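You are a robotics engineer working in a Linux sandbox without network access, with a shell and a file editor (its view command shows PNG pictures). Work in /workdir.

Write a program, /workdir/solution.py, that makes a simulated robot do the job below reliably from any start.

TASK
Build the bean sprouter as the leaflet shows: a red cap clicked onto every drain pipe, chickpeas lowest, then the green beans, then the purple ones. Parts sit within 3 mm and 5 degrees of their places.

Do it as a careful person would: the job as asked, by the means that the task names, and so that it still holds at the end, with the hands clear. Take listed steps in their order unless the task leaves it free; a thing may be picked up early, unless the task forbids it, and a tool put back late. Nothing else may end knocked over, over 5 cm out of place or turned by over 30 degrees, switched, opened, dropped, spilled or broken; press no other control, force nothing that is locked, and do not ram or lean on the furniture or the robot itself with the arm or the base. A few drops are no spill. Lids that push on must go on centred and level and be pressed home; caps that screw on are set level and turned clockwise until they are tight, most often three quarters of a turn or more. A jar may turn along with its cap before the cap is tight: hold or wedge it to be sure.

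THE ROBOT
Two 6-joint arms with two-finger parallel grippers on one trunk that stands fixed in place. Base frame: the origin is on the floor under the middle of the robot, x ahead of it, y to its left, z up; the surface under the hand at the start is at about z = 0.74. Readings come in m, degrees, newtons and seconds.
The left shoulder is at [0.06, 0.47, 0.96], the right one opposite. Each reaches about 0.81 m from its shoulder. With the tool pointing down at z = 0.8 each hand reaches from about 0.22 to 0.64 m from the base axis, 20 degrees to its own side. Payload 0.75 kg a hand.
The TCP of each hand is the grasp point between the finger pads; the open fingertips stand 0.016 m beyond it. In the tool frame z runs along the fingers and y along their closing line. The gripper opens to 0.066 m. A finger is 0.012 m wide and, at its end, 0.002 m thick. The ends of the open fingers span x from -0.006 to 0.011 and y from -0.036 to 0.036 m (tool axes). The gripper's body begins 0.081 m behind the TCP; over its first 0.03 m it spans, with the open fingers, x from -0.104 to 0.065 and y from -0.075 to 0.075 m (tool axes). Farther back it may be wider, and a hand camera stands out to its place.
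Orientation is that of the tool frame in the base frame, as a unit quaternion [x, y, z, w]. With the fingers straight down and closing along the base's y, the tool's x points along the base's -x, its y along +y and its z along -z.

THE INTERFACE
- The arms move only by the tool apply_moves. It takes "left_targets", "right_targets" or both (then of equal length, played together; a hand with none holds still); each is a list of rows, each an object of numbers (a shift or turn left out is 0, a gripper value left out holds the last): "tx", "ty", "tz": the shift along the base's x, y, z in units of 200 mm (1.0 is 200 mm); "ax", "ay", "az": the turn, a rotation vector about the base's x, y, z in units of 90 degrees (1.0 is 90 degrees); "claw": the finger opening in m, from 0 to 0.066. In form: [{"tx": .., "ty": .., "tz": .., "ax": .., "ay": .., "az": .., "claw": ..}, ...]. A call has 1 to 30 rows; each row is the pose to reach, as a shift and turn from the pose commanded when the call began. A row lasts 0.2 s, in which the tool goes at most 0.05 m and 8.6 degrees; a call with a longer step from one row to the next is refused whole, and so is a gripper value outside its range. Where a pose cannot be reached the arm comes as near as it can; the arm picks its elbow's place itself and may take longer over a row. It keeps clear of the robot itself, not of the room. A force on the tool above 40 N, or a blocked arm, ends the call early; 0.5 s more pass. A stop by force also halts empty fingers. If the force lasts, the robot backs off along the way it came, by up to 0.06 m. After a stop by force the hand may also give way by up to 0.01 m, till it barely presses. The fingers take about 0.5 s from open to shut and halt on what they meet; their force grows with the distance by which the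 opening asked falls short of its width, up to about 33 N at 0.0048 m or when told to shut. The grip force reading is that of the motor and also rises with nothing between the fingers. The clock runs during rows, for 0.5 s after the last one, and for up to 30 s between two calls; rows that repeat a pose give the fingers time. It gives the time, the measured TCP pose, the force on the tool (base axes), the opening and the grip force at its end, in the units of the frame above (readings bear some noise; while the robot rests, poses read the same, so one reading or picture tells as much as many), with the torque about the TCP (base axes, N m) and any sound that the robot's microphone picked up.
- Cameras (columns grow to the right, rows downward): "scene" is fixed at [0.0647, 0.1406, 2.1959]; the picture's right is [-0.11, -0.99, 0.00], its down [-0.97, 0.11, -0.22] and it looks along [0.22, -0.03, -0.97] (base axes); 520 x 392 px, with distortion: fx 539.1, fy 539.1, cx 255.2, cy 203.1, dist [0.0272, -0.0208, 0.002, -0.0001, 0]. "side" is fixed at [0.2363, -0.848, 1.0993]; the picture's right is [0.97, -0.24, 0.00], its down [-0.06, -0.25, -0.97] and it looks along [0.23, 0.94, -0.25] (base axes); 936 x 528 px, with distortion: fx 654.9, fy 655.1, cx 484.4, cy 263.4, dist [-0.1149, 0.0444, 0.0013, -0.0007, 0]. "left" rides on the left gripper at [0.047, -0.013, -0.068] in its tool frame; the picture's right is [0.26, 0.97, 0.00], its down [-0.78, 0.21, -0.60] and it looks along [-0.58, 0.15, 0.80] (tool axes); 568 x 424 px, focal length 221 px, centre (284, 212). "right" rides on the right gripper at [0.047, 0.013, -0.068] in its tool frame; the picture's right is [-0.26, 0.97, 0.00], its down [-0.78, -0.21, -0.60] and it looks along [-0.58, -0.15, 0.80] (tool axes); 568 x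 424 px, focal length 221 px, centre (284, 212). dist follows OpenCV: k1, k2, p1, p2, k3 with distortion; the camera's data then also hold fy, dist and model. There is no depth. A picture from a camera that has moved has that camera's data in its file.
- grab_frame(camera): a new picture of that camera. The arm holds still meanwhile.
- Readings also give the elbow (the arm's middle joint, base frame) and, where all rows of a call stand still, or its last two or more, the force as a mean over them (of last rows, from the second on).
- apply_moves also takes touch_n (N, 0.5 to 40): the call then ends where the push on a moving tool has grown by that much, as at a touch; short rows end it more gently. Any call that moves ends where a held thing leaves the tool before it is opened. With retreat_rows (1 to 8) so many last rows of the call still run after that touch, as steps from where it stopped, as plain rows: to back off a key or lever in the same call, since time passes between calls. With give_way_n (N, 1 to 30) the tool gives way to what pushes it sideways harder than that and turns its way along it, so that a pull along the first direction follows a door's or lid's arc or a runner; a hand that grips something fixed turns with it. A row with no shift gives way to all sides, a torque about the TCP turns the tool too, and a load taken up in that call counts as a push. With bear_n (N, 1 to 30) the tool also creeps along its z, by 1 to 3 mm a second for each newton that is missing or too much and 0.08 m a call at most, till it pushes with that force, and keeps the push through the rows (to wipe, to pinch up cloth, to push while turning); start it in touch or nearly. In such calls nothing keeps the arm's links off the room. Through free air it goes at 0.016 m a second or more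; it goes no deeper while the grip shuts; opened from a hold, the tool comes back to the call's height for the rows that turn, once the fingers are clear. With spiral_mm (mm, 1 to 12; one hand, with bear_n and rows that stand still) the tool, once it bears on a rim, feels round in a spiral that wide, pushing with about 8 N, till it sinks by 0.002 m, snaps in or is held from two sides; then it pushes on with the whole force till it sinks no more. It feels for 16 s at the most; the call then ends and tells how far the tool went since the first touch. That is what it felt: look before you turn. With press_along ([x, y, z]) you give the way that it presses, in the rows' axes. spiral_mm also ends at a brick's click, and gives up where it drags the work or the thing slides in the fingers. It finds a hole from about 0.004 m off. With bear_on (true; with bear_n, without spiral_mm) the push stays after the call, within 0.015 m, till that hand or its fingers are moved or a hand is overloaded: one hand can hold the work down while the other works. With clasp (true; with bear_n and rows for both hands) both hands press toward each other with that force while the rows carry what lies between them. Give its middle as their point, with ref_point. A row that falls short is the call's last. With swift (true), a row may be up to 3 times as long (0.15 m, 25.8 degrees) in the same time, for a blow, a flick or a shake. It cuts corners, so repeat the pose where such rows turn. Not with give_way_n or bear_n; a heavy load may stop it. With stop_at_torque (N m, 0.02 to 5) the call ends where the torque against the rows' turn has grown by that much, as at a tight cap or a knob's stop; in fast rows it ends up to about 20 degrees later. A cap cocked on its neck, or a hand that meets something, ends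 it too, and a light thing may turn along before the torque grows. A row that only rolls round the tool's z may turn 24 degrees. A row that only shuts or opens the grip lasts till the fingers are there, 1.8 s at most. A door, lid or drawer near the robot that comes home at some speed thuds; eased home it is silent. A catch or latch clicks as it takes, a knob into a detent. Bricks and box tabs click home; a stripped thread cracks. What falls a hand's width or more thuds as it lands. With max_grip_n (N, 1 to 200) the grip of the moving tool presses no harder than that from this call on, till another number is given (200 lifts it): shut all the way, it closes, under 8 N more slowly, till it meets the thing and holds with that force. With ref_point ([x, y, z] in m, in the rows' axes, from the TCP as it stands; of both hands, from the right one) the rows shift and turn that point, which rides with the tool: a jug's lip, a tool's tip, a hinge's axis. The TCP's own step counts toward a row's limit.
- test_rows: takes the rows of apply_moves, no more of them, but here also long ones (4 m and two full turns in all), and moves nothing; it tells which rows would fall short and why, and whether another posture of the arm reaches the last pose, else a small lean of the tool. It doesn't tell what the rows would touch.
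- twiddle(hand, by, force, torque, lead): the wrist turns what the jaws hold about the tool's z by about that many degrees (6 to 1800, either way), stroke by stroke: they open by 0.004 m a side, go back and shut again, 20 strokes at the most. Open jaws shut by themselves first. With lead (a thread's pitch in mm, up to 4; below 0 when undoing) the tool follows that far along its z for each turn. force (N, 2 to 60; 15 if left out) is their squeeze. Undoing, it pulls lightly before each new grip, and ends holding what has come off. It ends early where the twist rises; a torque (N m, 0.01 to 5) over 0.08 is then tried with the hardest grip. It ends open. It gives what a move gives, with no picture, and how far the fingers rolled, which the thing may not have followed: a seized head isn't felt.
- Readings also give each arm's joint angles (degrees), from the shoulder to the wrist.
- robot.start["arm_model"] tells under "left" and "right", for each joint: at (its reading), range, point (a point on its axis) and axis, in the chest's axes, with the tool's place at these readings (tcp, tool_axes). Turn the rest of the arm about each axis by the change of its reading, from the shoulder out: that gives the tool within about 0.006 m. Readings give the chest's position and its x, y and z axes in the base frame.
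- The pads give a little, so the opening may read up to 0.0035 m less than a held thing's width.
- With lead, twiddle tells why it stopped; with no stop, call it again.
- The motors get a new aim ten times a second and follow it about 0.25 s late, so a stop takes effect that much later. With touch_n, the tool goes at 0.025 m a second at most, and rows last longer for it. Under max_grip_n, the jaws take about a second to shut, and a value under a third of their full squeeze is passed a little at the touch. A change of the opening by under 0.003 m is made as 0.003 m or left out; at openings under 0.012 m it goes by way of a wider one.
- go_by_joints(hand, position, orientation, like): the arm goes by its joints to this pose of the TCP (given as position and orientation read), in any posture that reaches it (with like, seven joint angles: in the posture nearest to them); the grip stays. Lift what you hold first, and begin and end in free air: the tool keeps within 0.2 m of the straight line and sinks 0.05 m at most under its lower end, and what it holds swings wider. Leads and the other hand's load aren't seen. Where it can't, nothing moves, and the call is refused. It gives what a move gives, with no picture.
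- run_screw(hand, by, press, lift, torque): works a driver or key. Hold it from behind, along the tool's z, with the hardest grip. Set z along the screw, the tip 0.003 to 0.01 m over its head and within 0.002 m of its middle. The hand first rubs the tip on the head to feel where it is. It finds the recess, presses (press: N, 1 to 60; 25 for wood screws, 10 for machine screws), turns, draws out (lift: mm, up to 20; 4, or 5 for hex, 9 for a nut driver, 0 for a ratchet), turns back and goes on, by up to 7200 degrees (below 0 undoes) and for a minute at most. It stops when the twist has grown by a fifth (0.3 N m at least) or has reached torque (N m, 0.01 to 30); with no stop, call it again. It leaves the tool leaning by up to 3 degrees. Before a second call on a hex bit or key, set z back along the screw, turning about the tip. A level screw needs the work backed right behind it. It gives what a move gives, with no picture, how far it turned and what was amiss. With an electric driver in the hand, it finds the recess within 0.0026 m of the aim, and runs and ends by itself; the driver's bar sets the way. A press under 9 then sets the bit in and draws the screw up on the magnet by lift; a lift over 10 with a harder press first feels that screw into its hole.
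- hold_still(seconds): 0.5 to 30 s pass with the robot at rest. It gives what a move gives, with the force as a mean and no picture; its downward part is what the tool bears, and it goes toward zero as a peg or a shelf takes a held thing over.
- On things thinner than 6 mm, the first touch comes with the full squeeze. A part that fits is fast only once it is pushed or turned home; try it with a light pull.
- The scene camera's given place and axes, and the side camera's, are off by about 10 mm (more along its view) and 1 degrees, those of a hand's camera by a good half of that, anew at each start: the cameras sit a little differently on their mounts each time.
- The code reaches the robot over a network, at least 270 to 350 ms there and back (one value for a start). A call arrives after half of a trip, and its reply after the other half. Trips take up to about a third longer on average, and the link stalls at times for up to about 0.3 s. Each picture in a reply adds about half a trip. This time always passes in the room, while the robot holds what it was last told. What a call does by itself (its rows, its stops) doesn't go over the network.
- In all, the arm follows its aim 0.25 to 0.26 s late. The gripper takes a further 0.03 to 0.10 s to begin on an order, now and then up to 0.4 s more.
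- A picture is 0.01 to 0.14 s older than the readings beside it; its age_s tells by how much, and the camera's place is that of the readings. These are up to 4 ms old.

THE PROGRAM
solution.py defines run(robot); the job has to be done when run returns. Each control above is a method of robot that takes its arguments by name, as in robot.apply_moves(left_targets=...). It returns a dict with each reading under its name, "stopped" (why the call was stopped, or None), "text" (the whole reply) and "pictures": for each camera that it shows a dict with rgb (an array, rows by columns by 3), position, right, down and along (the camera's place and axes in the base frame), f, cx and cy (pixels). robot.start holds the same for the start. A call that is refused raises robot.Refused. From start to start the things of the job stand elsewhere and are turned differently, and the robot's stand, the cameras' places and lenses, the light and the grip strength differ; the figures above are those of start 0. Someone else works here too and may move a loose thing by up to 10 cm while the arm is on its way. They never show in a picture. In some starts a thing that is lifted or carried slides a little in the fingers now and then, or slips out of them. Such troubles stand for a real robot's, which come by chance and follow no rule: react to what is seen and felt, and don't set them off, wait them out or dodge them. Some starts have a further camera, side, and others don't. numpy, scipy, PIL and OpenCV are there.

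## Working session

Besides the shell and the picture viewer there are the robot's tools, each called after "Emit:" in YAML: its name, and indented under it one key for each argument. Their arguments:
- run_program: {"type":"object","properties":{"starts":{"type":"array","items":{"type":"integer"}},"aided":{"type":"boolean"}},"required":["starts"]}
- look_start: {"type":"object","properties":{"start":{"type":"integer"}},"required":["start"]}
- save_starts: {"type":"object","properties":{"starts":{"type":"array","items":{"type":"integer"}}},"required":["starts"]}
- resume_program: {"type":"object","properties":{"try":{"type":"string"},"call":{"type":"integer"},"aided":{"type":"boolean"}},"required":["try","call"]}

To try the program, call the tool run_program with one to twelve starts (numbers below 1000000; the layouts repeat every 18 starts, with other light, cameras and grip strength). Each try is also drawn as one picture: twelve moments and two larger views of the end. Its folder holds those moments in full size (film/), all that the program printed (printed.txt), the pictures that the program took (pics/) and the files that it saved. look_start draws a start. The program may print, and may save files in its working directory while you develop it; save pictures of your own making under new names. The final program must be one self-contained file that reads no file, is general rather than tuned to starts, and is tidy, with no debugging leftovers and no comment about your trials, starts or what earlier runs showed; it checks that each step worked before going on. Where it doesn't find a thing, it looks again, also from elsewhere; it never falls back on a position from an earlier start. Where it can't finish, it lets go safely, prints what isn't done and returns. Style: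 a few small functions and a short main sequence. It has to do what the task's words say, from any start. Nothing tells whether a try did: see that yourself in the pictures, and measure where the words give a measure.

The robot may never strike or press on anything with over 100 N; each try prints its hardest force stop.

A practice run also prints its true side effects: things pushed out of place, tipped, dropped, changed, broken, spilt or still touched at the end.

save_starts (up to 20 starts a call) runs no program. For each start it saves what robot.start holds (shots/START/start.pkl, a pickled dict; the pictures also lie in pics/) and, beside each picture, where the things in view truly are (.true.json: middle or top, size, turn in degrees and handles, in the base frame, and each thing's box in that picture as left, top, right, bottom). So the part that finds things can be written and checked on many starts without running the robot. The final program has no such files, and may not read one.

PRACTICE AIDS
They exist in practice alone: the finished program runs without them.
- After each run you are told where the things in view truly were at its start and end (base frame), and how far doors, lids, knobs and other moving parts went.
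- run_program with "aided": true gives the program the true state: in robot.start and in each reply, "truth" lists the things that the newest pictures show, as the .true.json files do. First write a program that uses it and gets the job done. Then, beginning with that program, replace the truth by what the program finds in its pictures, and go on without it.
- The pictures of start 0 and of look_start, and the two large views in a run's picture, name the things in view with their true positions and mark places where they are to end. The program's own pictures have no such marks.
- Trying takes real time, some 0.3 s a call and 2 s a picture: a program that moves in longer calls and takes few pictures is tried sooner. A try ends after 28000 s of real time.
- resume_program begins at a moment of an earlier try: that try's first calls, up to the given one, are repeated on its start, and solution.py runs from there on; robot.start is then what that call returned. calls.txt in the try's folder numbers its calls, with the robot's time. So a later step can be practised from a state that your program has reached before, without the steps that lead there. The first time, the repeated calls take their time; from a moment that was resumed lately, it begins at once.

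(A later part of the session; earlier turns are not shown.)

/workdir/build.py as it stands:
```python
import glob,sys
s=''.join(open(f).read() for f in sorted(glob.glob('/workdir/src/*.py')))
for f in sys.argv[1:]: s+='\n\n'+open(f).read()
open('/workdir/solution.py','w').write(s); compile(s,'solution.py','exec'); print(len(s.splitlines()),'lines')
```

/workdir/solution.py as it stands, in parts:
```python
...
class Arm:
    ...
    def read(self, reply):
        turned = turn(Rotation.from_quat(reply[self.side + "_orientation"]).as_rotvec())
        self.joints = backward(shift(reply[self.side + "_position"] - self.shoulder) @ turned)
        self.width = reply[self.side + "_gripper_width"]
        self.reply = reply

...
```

```bash
cd /workdir && cat src/i_task*
```

```text
# ---------------------------------------------------------------- the job

STEPS = ["base", "tier", "cap", "chickpea sieve", "tier", "cap", "green sieve",
         "tier", "cap", "purple sieve", "tank", "cap", "lid"]
ON_RIM = {"base": 39, "tier": 38, "tank": 38}
UPRIGHT, PLAY, LOW_STACK = 0.7 * DEG, 1.3 * MM, 7
INSIDE = "cap", *SIEVES


def flat_spots(bench, part, room):
    """Places where the part stands flat on the table or a board, with some room around it."""
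    spots, radius = flat_grid((0.26, -0.5), (0.6, 0.5), 0.005).reshape(-1, 3), part.shape.radius * MM
    spots[:, 2] = bench.level(spots)
    free = (abs(bench.over_boards(spots)) > radius + 0.015) & (spots[:, 0] > bench.front + radius - 0.025)
    free &= (norm(spots[:, None] - bench.pegs).min(1) > radius + 0.025) & (bench.likely(spots) > 0.95)
    for other in bench.loose + bench.stack:
        if other is not part:
            free &= norm((spots - other.middle)[:, :2]) > radius + other.shape.radius * MM + room
    for snag in bench.snags:
        free &= norm((spots - snag)[:, :2]) > radius + 0.06
    return spots[free]


def seat_for(bench, kind):
    """Where the next part is to end on the stack."""
    rise = 4 if kind in INSIDE else ON_RIM[bench.bowl.kind]
    return Part(kind, bench.bowl.foot + rise * MM * Z, Z)


def seated(bench, part):
    """Whether the part, as it was last seen, is in the next seat."""
    off = part.middle - seat_for(bench, part.kind).middle
    if part.kind == "cap":
        return norm(off[:2]) < 5 * MM and part.lean < 10 * DEG
    return norm(off[:2]) < 6 * MM and abs(off[2]) < 4.5 * MM and part.lean < 2.1 * DEG


def resting(kind, leans):
    """Poses in which a part that leans by these angles hangs just over a spot."""
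    shape, leans = SHAPES[kind], np.array(leans) * DEG
    heights = shape.height / 2 * abs(np.cos(leans)) + shape.radius * abs(np.sin(leans)) + 0.5
    return shift(np.outer(heights * MM, Z)) @ spin(Y, leans) @ shift(-shape.height / 2 * MM * Z)


def halfway_spots(bench, part, giver):
    """A few free spots that suit the giving arm, as poses, with the costs of going on from there."""
    spots, seat = flat_spots(bench, part, 0.02), seat_for(bench, part.kind)
    room = np.min([other.distance(spots) for other in bench.loose + bench.stack if other is not part], 0)
    costs = (giver.reach(spots) / 0.62) ** 8 + np.exp(1 - room / 0.04) + np.exp((bench.front - spots[:, 0]) / 0.05)
    chosen = []
    for taker in bench.arms * 4:
        further = np.array([costs + (taker.reach(spots) / 0.52) ** 8]
                           + [np.where(norm(spots - spots[other]) < 0.04, np.inf, 0) for other in chosen])
        if taker.reach(seat.foot) < 0.68 and np.isfinite(further.sum(0)).any():
            chosen.append(further.sum(0).argmin())
    if not chosen:
        raise Failed(f"no free spot for the {part.kind}")
    onward = [plan_grasp(bench, Part(part.kind, spot, Z), seat.frame @ ring(36), 0)[0] for spot in spots[chosen]]
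    costs = onward + costs[chosen] / 4
    return product(shift(spots[chosen]), ring(24)), np.repeat(costs - costs.min(), 24)


def halfway_berths(bench, part, giver):
    """Sets of berths on the way to the stack, with costs: first standing, then (a cap) lying handily."""
    spots, costs = halfway_spots(bench, part, giver)
    leans = {0: 0, 8: 0.3, 16: 1.3, 22: 4} if part.kind == "cap" else {0: 0}
    yield product(spots, resting(part.kind, [*leans]), ring(2)), np.add.outer(costs, [*leans.values()]).repeat(2)
    if part.kind == "cap":
        holds = product(spots, shift(0.022 * Z), [downward(40), spin(Z, np.pi) @ downward(-40)])
        ease = strain(giver, holds) + bench.crowding(holds, hand_points(0.03), part)
        costs, leans = costs + 2 * ease.reshape(-1, 2).min(1), {90: 0, 105: 0.4, 120: 1.4, 180: 2.5}
        berths = product(spots, spin(Z, np.pi), resting("cap", [*leans]), ring(2))
        yield berths, np.add.outer(costs, [*leans.values()]).repeat(2)


def set_aside(arm, bench, berths, costs):
    """Sets the held part gently into one of the berths; gives it where it should now be.
    Where the fingers leave no room for that, it is let go just over one."""
    berths, costs = product(shift(np.outer([0, 3, 6], Z) * MM), berths), np.add.outer([0, 4, 6], costs).ravel()
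    berth, pose = hover(arm, bench, berths, costs, 20 * MM)
    with suppress(Failed):
        measure_held(arm, arm.look(), 1.5 * MM)
    pose = aligned(arm, pose, berth)
    arm.slide(shift(8 * MM * Z) @ pose)
    arm.slide(pose, 4 * MM, learn=False)
    if norm(origin(arm.pose) - origin(pose)) > 11 * MM:
        bench.snags.append(berth.foot)
        raise Failed(f"something is in the way of the {berth.kind}")
    return release(arm, bench)


def relay(bench, part):
    """Moves the part to a free spot: a cap onto its mouth, or, where that is far harder, to be stood up next."""
    plan, limit = None, WORST
    for berths, costs in halfway_berths(bench, part, bench.nearest(part)):
        cost, arm, pose = plan_grasp(bench, part, berths, costs, limit)
        if arm:
            plan, limit = (arm, pose, berths, costs), cost - 3
    if plan is None:
        raise Failed(f"no way to take the {part.kind}")
    arm, pose, berths, costs = plan
    pick(arm, bench, part, pose)
    part = set_aside(arm, bench, berths, costs)
    if not locate(bench, part, 0.04):
        raise Failed(f"the {part.kind} is not where it was set down")
    return arm, part


def move_stack(bench, bowl):
    """Puts the stack under its uppermost bowl as that has been seen."""
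    move = (bowl.top - bench.bowl.top) * [1, 1, 0]
    for part in bench.stack:
        part.foot = part.foot + move


def sight_stack(bench, arm=None):
    """Looks where the stack stands, if need be all around its last place; in the end a faint fit will do."""
    for within, least in (4 * MM, GOOD), (0.11, GOOD), (4 * MM, FAIR):
        bowl = replace(bench.bowl)
        if locate(bench, bowl, within, arm, UPRIGHT, least) and abs(bowl.foot - bench.bowl.foot)[2] < 8 * MM:
            move_stack(bench, bowl)
            if within < 0.01:
                return bench.bowl.foot
    raise Failed("the stack is not to be found")


def note_sway(bench, arm):
    """Sights the stack with both arms, the given one last, and shares out the way that its top has gone
    between the play of its bowls and a slide of the base, which a low stack takes along more easily."""
    places = []
    with suppress(Failed):
        places.append(sight_stack(bench, bench.other(arm)))
    place = np.mean(places + [sight_stack(bench, arm)], 0)
    way = (place - bench.anchor) * [1, 1, 0]
    play = PLAY * sum(part.kind in BOWLS for part in bench.stack[1:])
    share = (0.7 if len(bench.stack) <= LOW_STACK else 1) * (norm(way) < play + 6 * MM)
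    bench.sway = unit(way) * min(norm(way), play) * share
    bench.anchor = place - bench.sway


def line_up(arm, bench):
    """Sees the held part and the bowl below it in one picture; tells whether nothing is amiss with the bowl."""
    view = arm.look()
    held = measure_held(arm, view, 1.5 * MM)
    rim = bench.bowl.outline(36)[0][:1]
    if np.mean(view.sees(view.project(rim)) & ~held.hides(rim, view.eye)) < 0.4:
        return True
    bowl = fit_round(view, bench.bowl, (2.5 * MM, 1.5 * MM, UPRIGHT), held)
    there = bowl.quality > (FAIR if norm(bowl.top - bench.bowl.top) < 3 * MM else GOOD)
    if there:
        move_stack(bench, bowl)
    return there


def approach(arm, bench):
    """Holds the part over the stack, which is sighted anew if it does not show; gives the pose for the seat."""
    kind, bench.visited = arm.held.kind, True
    for sighted in (False, True):
        _, pose = hover(arm, bench, seat_for(bench, kind).frame @ ring(36), 0, (32 if kind in INSIDE else 42) * MM)
        if line_up(arm, bench) or sighted:
            return aligned(arm, pose, seat_for(bench, kind))
        sight_stack(bench, arm)


def push_on(arm, bench):
    """Lowers the held cap until it slips over the pipe, then pushes until it clicks; gives the seat's pose."""
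    for _ in range(4):
        pose = approach(arm, bench)
        arm.slide(shift(19 * MM * Z) @ pose)
        arm.slide(shift(4 * MM * Z) @ pose, 3 * MM, learn=False)
        if origin(arm.pose)[2] < origin(pose)[2] + 9 * MM:
            arm.press(pose, (12, 18, 22))
            return pose
        arm.slide(shift(32 * MM * Z) @ pose)
    raise Failed("the cap does not go over the pipe")


def lower_in(arm, bench):
    """Lowers the held part with a wobble that lets it find its seat; gives the seat's pose."""
    inside, pose = arm.held.kind in INSIDE, approach(arm, bench)
    arm.settle(shift((22 if inside else 10) * MM * Z) @ pose, 1.5 * MM)
    arm.nestle(shift(-1 * MM * Z) @ pose, (0.4 if inside else 0.9) * DEG)
    return pose


def centre(arm, spot):
    """Eases the seated part to a spot. Ever smaller circles of a sieve or the lid draw the bowls under it in line."""
    for within in (1 * MM, 1.5 * MM):
        if norm(arm.short_of(spot) * [1, 1, 0.3]) > within:
            arm.nestle(shift(arm.short_of(spot)) @ arm.pose, 0.4 * DEG)
    if arm.held.kind in (*SIEVES, "lid") and norm(arm.short_of(spot)[:2]) < 3 * MM:
        arm.nestle(arm.swung(spot), 1.1 * DEG, 10)


def mount(arm, bench):
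    """Puts the held part in its seat, brings it over the middle of the base and lets go."""
    pose = push_on(arm, bench) if arm.held.kind == "cap" else lower_in(arm, bench)
    centre(arm, carry(pose, arm.held.foot) - 0.8 * bench.sway + 1 * MM * Z)
    return release(arm, bench, SNUG)


def press_home(arm, bench, cap):
    """Presses on the cap's top with the shut fingers until it clicks."""
    tilts = np.array([0, 10, -10, 20, -20, 30, -30])
    tips = downward(tilts) @ shift(np.outer(np.sign(tilts) * -4 * MM, X) - TIP * Z)
    poses = product(shift(cap.top + 2 * MM * Z), ring(24), tips)
    pose = choose(arm, bench, poses, np.tile((tilts / 20) ** 2, 24), hand_points(0), cap)[1]
    arm.claw = 0.0
    travel(arm, bench, None if pose is None else shift(0.04 * Z) @ pose)
    arm.settle(shift(6 * MM * Z) @ pose, 1 * MM)
    arm.slide(pose, 3 * MM, learn=False)
    arm.press(shift(-2 * MM * Z) @ pose, (25, 35, 45, 55))
    arm.slide(shift(LIFT * Z) @ arm.pose)


def clicked(bench):
    return any(arm.snapped for arm in bench.arms)


def put_in(arm, bench, part, pose):
    """Takes the part with the tool at the pose and mounts it; gives it as it then stands."""
    note_sway(bench, arm)
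    pick(arm, bench, part, pose)
    part = mount(arm, bench)
    looks = (5 * MM, GOOD), (0.04, GOOD), (5 * MM, FAIR)
    if part.kind == "cap" or any(locate(bench, part, within, arm, least=least) for within, least in looks):
        return part
    raise Failed(f"the {part.kind} is not on the stack")


def install(bench, part):
    """Moves the part, by way of free spots where it must, until it is seen seated or is heard to click."""
    arm, limit = None, 2 if part.kind == "cap" else WORST
    for _ in range(8):
        if part.kind == "cap" and seated(bench, part) and not clicked(bench):
            press_home(arm or bench.nearest(part), bench, part)
        if clicked(bench) if part.kind == "cap" else seated(bench, part):
            return part
        handy = part.lean < 30 * DEG and not bench.on_stack(part)
        _, arm, pose = plan_grasp(bench, part, seat_for(bench, part.kind).frame @ ring(36), 0, limit * handy)
        with suppress(Turned):
            if arm:
                part = put_in(arm, bench, part, pose)
            else:
                arm, part = relay(bench, part)
                limit += 2 * handy
    raise Failed(f"the {part.kind} does not sit in its place")


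def set_up(bench, base):
    """Brings the base to the spot on the table that both arms reach best."""
    sites = np.r_[flat_spots(bench, base, 0.012), [base.foot]]
    sites = sites[sites[:, 2] < TABLE + 6 * MM]
    site = sites[np.max([arm.reach(sites) for arm in bench.arms], 0).argmin()]
    for _ in range(3):
        if norm((base.foot - site)[:2]) < 0.02 and base.lean < 3 * DEG:
            return base
        arm, base = drag(bench, base, site)
        if not locate(bench, base, 0.04, arm):
            break
    raise Failed("the base is not where it was taken")


def overviews(bench):
    """Pictures of the table: two from the scene camera, then some from high over each side."""
    yield from (scene_view(bench) for _ in range(2))
    for arm in bench.arms:
        for x in (0.3, 0.42):
            travel(arm, bench, shift([x, 0.27 * arm.sign, 1.03]) @ downward(0))
            yield arm.look()


def find_on_stack(bench, kind):
    """A part of the kind that a failed try has left on the stack, or None."""
    seat = seat_for(bench, kind)
    part = replace(seat)
    bench.loose = [other for other in bench.loose if not bench.on_stack(other)]
    if clicked(bench) or locate(bench, part, 0.045) and part.foot[2] > seat.foot[2] - 8 * MM:
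        bench.loose.append(part)
        return part
    sight_stack(bench)
    return None


def find(bench, kind):
    """A loose part of the kind, seen from close by: a cap that has fallen into another part,
    else the nearest to the stack, in later attempts another."""
    middle = bench.bowl.foot if bench.stack else bench.middle
    for number, view in enumerate(overviews(bench)):
        spotted = spot_parts(view, bench, STEPS[len(bench.stack):] if view.joints is None else [kind])
        known = [] if view.joints is None else bench.loose
        bench.loose = spotted + [old for old in known if all(norm(old.foot - new.foot) > 0.03 for new in spotted)]
        parts = sorted((part for part in spotted if part.kind == kind),
                       key=lambda part: norm(part.foot - middle) - part.quality - len(bench.under(part.foot)))
        for part in np.roll(parts, -(bench.attempt // 2))[:number + 1]:
            if locate(bench, part, 0.03):
                return part
            bench.loose.remove(part)
    raise Failed(f"no {kind} is to be found")


def put_down(arm, bench):
    """Sets what the hand still holds on a free spot, or else back where it came from."""
    with suppress(Failed):
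        for berths, costs in halfway_berths(bench, arm.held.moved(arm.pose), arm):
            with suppress(Failed):
                if gripping(arm):
                    set_aside(arm, bench, berths, costs)
    if gripping(arm):
        travel(arm, bench, shift(LIFT * Z) @ arm.source)
        arm.slide(shift(3 * MM * Z) @ arm.source, 6 * MM, learn=False)
        release(arm, bench)


def let_go(arm, bench):
    """After trouble: draws the hand up, sets down what it still holds and opens it."""
    if not gripping(arm) or not bench.stack:
        arm.held = None
        arm.grip(min(arm.width + 0.012, OPEN))
    with suppress(Failed):
        arm.slide(shift(0.04 * Z) @ arm.pose)
    with suppress(Failed):
        if arm.held:
            put_down(arm, bench)
    arm.held = None


def record(bench, part):
    """Counts a part that is in its place to the stack."""
    bench.loose.remove(part)
    bench.stack.append(seat_for(bench, part.kind) if bench.stack else Part("base", np.r_[part.top[:2], TABLE], Z))
    bench.bowl.capped |= part.kind == "cap"
    bench.snags, bench.visited = [], False
    for arm in bench.arms:
        arm.snapped = False


@contextmanager
def guarded(bench, kind):
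    """Tells of any trouble with a part of the kind and frees the hands after it."""
    try:
        yield
    except (Failed, ValueError, bench.robot.Refused) as trouble:
        print(f"Trouble with the {kind}: {trouble}.")
        for arm in bench.arms:
            if not arm.parked:
                let_go(arm, bench)


def add(bench, kind):
    """Adds a part of the kind to the stack, starting over when something goes wrong."""
    for bench.attempt in range(6):
        with guarded(bench, kind):
            suspect = bench.stack and (bench.visited or bench.attempt > 1)
            part = suspect and find_on_stack(bench, kind) or find(bench, kind)
            return record(bench, install(bench, part) if bench.stack else set_up(bench, part))
    raise Failed(f"the {kind} could not be put in")


def leeway(bench, cap):
    """How far from its board's edge a cap is after a short roll either way; endless if it does not lie on a board."""
    ends = cap.middle + np.outer([-7 * MM, 7 * MM], cap.frame[:3, 1])
    return -bench.over_boards(ends).max() if cap.lying and cap.middle[2] > BOARD + 4 * MM else np.inf


def secure_caps(bench):
    """Takes lying caps away from the boards' edges, over which they may roll when a board is touched."""
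    caps = [part for part in bench.loose if part.kind == "cap" and -0.018 < bench.over_boards(part.foot) < 0.008]
    with guarded(bench, "cap"):
        caps = [cap for cap in caps if locate(bench, cap, 0.03)]
    for cap in sorted(caps, key=lambda cap: leeway(bench, cap)):
        with guarded(bench, "cap"):
            if leeway(bench, cap) < 5 * MM:
                relay(bench, cap)


def survey(bench):
    """Finds the boards and the parts in a new picture from the scene camera; gives the picture."""
    scene = scene_view(bench)
    bench.boards = list(find_boards(scene))
    bench.loose = spot_parts(scene, bench, STEPS)
    return scene


def likeness(part, before, after):
    """How alike two pictures from the fixed camera are around a part (1 at the most)."""
    pixel = before.project(part.middle).tolist()
    patches = [cv2.getRectSubPix(cv2.GaussianBlur(view.rgb, (0, 0), 1.0), (51, 51), pixel) for view in (before, after)]
    return cv2.matchTemplate(*patches, cv2.TM_CCOEFF_NORMED).item()


def get_ready(bench):
    """Calibrates the arms and the scene camera, starting over if a part that served for this has been moved."""
    for arm in bench.arms:
        arm.park()
    for _ in range(5):
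        try:
            before = survey(bench)
            marks = calibrate(bench, before)
            after = survey(bench)
            if all(likeness(mark, before, after) > 0.85 for mark in marks):
                return
            raise Failed("a part has been moved")
        except (Failed, ValueError) as trouble:
            print(f"Trouble with the calibration: {trouble}.")
            bench.scene_flaws = np.zeros(6)
            for arm in bench.arms:
                arm.flaws, arm.doubt = np.zeros(15), UNSURE
    raise Failed("the arms could not be calibrated")


def run(robot):
    bench = Bench(robot)
    try:
        get_ready(bench)
        add(bench, STEPS[0])
        secure_caps(bench)
        for kind in STEPS[1:]:
            add(bench, kind)
    except (Failed, ValueError, robot.Refused) as trouble:
        print(f"Stopped, as {trouble}. Not done: {', '.join(STEPS[len(bench.stack):])}.")
    for arm in bench.arms:
        with suppress(Failed, robot.Refused):
            put_away(arm, bench)
```

```bash
cd /workdir && export OMP_NUM_THREADS=1 OPENBLAS_NUM_THREADS=1 && python3 build.py hook.py && python3 -c "import ast;ast.parse(open('solution.py').read())" && wc -l solution.py && cat hook.py | head -80
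```

```text
1788 lines
1788 solution.py
# dev only
import pickle, time, traceback, copy, sys
np.set_printoptions(linewidth=200,suppress=True,precision=1)
NAMES={'sprouter base':'base','sprouter tier':'tier','water tank':'tank','chickpea sieve':'chickpea sieve','mung bean sieve':'green sieve','adzuki bean sieve':'purple sieve','sprouter lid':'lid','siphon cap':'cap'}
CAP=[900]; LOG=[]; CALLS=[]; MOVES=[]; TRUTH=[None]; EXTRA={}; SNAP={}; TRACE=[]; SPY=[None]; T0=time.time()
def say(*a):
    s=SPY[0]; line='%d|%.0f '%((s.n,s.t) if s else (0,0))+' '.join('%.2f'%x if isinstance(x,(float,np.floating)) else str(x) for x in a); TRACE.append(line)
    if s: open('trace.txt','a').write(line+'\n')
def tpart(t):
    k=NAMES[t['name']]; c=np.array(t['centre']); tilt=t.get('tilt',0)
    if k=='cap' or tilt>3 or 'foot_top_z' not in t:
        a=(spin(Z,t.get('yaw',0)*DEG)@spin(Y,tilt*DEG))[:3,2] if k=='cap' else Z.copy()
        return Part(k,c-a*SHAPES[k].height*MM/2,a,tilt)
    return Part(k,c-Z*SHAPES[k].height*MM/2,Z.copy(),tilt)
def true(p):
    c=[tpart(t) for t in TRUTH[0] or [] if NAMES.get(t['name'])==p.kind]
    c=min(c,key=lambda q:norm(q.middle-p.middle),default=None)
    return c if c and norm(c.middle-p.middle)<.12 else None
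def vs(p):
    t=true(p); return '%s %s lean %.1f q %.2f'%(p.kind,(p.middle/MM).round(),p.lean/DEG,p.quality)+(' err %s tilt %d'%((p.middle-t.middle)/MM,t.quality) if t else '')
class Spy:
    def __init__(s,robot): s.robot=robot; s.start=robot.start; s.Refused=robot.Refused; s.n=0; s.t=0; s.tag=''; TRUTH[0]=robot.start.get('truth'); SPY[0]=s
    def __getattr__(s,name):
        def call(**kw):
            if s.n>CAP[0]: raise KeyError('call cap')
            s.n+=1; r=getattr(s.robot,name)(**kw); s.t=r.get('t',s.t)
            if name=='grab_frame':
                p=dict(r['pictures'][kw['camera']]); p.pop('rgb')
                LOG.append(dict(n=s.n,cam=kw['camera'],pic=p,truth=r.get('truth'),tag='/'.join(f.name for f in traceback.extract_stack()[-8:] if f.name in('sight','locate','pick','hover','sight_stack','line_up','scene_view','overviews'))))
                TRUTH[0]=r.get('truth')
            else:
                odd=[l for l in r['text'].splitlines() if not l.startswith(('t:','left_','right_','chest','left joints','right joints','stops so far')) and 'joints allow' not in l]
                if r.get('stopped') or odd: say('  !!',name,r.get('stopped'),[l for l in odd if l!=r.get('stopped')])
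                CALLS.append(dict(n=s.n,name=name,kw=kw,r={k:v for k,v in r.items() if k not in('pictures','text','truth')},stack=[f.name for f in traceback.extract_stack()[-16:] if f.name!='g']))
            return r
        return call
def wrap(name,after,before=None,owner=None):
    f=getattr(owner,name) if owner else globals()[name]
    def g(*a,**k):
        t=time.process_time(); b=before(*a,**k) if before else None; r=f(*a,**k); after(r,b,time.process_time()-t,*a,**k); return r
    setattr(owner,name,g) if owner else globals().__setitem__(name,g)
def bare(p): return dict(p.__dict__) if p else None
def tilt(pose): return 'tilt %.0f'%(angle(pose[:3,2],-Z)/DEG)
def off(arm,pose): return '%s %s'%((origin(arm.pose)-origin(pose))/MM,rotvec(arm.pose@inv(pose))/DEG)
def rel(bench,p):
    a,b=true(p),bench.stack and true(bench.bowl)
    return 'TRUE rel %s tilt %d'%((a.middle-b.middle-Z*(a.shape.height-b.shape.height)*MM/2)/MM,a.quality) if a and b else ''
wrap('follow',lambda r,b,t,s,path,learn=True:MOVES.append(dict(n=s.robot.n,side=s.side,q0=b[0],path=path,lag=b[1],q=s.joints.copy(),learn=learn,held=s.held and s.held.kind,force=s.reply[s.side+'_force'])),lambda s,*a,**k:(s.joints.copy(),s.lag.copy()),Arm)
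wrap('look',lambda v,b,t,s:LOG[-1].update(joints=v.joints,pose=v.pose,held=bare(s.held),tool=s.pose),None,Arm)
wrap('settle',lambda r,b,t,s,goal,w:say('   settle',s.robot.n-b,off(s,goal)),lambda s,*a:s.robot.n,Arm)
wrap('press',lambda r,b,t,s,goal,f:say('   press',s.robot.n-b,off(s,goal),s.snapped,s.width/MM),lambda s,*a:s.robot.n,Arm)
wrap('grip',lambda r,b,t,s,o:say('   grip',o/MM,s.width/MM),None,Arm)
wrap('sight',lambda r,b,t,arm,bench,m,att,w:say(' sight',arm.side,att,r and vs(r.moved(arm.camera(arm.joints))),r and (r.moved(arm.camera(arm.joints)).middle-m.middle)/MM,'cpu',t))
def cal(places,b,t,bench,scene,spotted,p0,S):
    EXTRA['cal']=dict(spotted=spotted,places=places,S={a.side:s for a,s in S.items()})
    if sum(map(len,S.values()))%12==0: say(' adjust cpu',t,[(a.flaws/FLAWS,np.sqrt((sighting_misfit(a,a.flaws,places,S[a])**2).mean(0))) for a in bench.arms if S[a]],bench.scene_flaws/SCENE_FLAWS)
wrap('adjust',cal)
def refitted(r,b,t,arm,bench,p,w,lean,least=0): LOG[-1].update(guess=b,fit=bare(p),ok=r,within=w,levels=bench.levels(p.middle),below=bare(bench.stack and bench.bowl)); say('  refit',arm.side,r,vs(p),'moved',(p.foot-b['foot'])/MM,rel(bench,p) if bench.stack and norm((p.foot-bench.bowl.foot)[:2])<.05 else '','cpu',t)
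wrap('refit',refitted,lambda arm,bench,p,w,lean,least=0:bare(p))
wrap('measure_held',lambda f,b,t,arm,v,d:say('  held',vs(f),'shift',(f.middle-b.middle)@arm.pose[:3,:3]/MM,(f.axis-b.axis)@arm.pose[:3,:3]/DEG,'w',arm.width/MM),lambda arm,v,d:arm.held.moved(arm.pose))
wrap('plan_grasp',lambda r,b,t,bench,p,*a:p in bench.loose and a[2:]!=(0,) and say('  plan',p.kind,r[0],r[1] and r[1].side,r[1] and tilt(r[2])))
wrap('move_stack',lambda r,b,t,bench,bowl:say('  stack moved',(bench.bowl.foot-b)/MM),lambda bench,bowl:bench.bowl.foot)
def truesway(bench):
    a,b=true(bench.bowl),true(bench.stack[0]); return (a.foot-b.foot)[:2]/MM if a and b else None
wrap('note_sway',lambda r,b,t,bench,arm:say('  sway',bench.sway[:2]/MM,'true',truesway(bench)))
LAST=[None]
wrap('fit_round',lambda r,b,t,*a:LAST.__setitem__(0,r))
def lined(r,b,t,arm,bench):
    held=arm.held.moved(LOG[-1]['tool']); f=LAST[0]
    if f.kind!=bench.bowl.kind or abs(f.foot[2]-bench.bowl.foot[2])>.02: f=bench.bowl
    LOG[-1].update(fit=bare(f),guess=b); say('  line',tilt(arm.pose),r,vs(f),'moved',(f.top-Part(**b).top)/MM,rel(bench,held),'est',(held.foot-f.foot)/MM)
wrap('line_up',lined,lambda arm,bench:bare(bench.bowl))
wrap('slide',lambda r,b,t,s,goal,step=.012,learn=True:learn or say('   down',off(s,goal),s.snapped),None,Arm)
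wrap('release',lambda r,b,t,arm,bench,*a:say('  release',b),lambda arm,bench,*a:(arm.held.moved(arm.pose).foot/MM,bench.stack and (arm.held.moved(arm.pose).foot-bench.bowl.foot)/MM,'F',arm.reply[arm.side+'_force']))
def snap(bench,tag):
    SNAP[bench.robot.n]=pickle.dumps(dict(tag=tag,sway=(bench.anchor,bench.sway),boards=bench.boards,scene_flaws=bench.scene_flaws,stack=[bare(p) for p in bench.stack],loose=[bare(p) for p in bench.loose],
        arms=[{k:(bare(v) if k=='held' else [(w.free,w.focal,w.centre) for w in v] if k=='views' else v) for k,v in a.__dict__.items() if k not in('robot','reply')} for a in bench.arms])); dump(bench.robot)
def restore(robot,folder,n):
    D=pickle.loads(pickle.load(open('/workdir/runs/'+folder+'/log.pkl','rb'))['snap'][n]); b=Bench.__new__(Bench); b.robot=robot; robot.n=n; b.arms=[]; b.attempt,b.snags,b.visited=0,[],False; b.anchor,b.sway=D.get("sway",np.zeros((2,3)))
    b.boards,b.scene_flaws,b.stack,b.loose=D['boards'],D['scene_flaws'],[Part(**p) for p in D['stack']],[Part(**p) for p in D['loose']]
```

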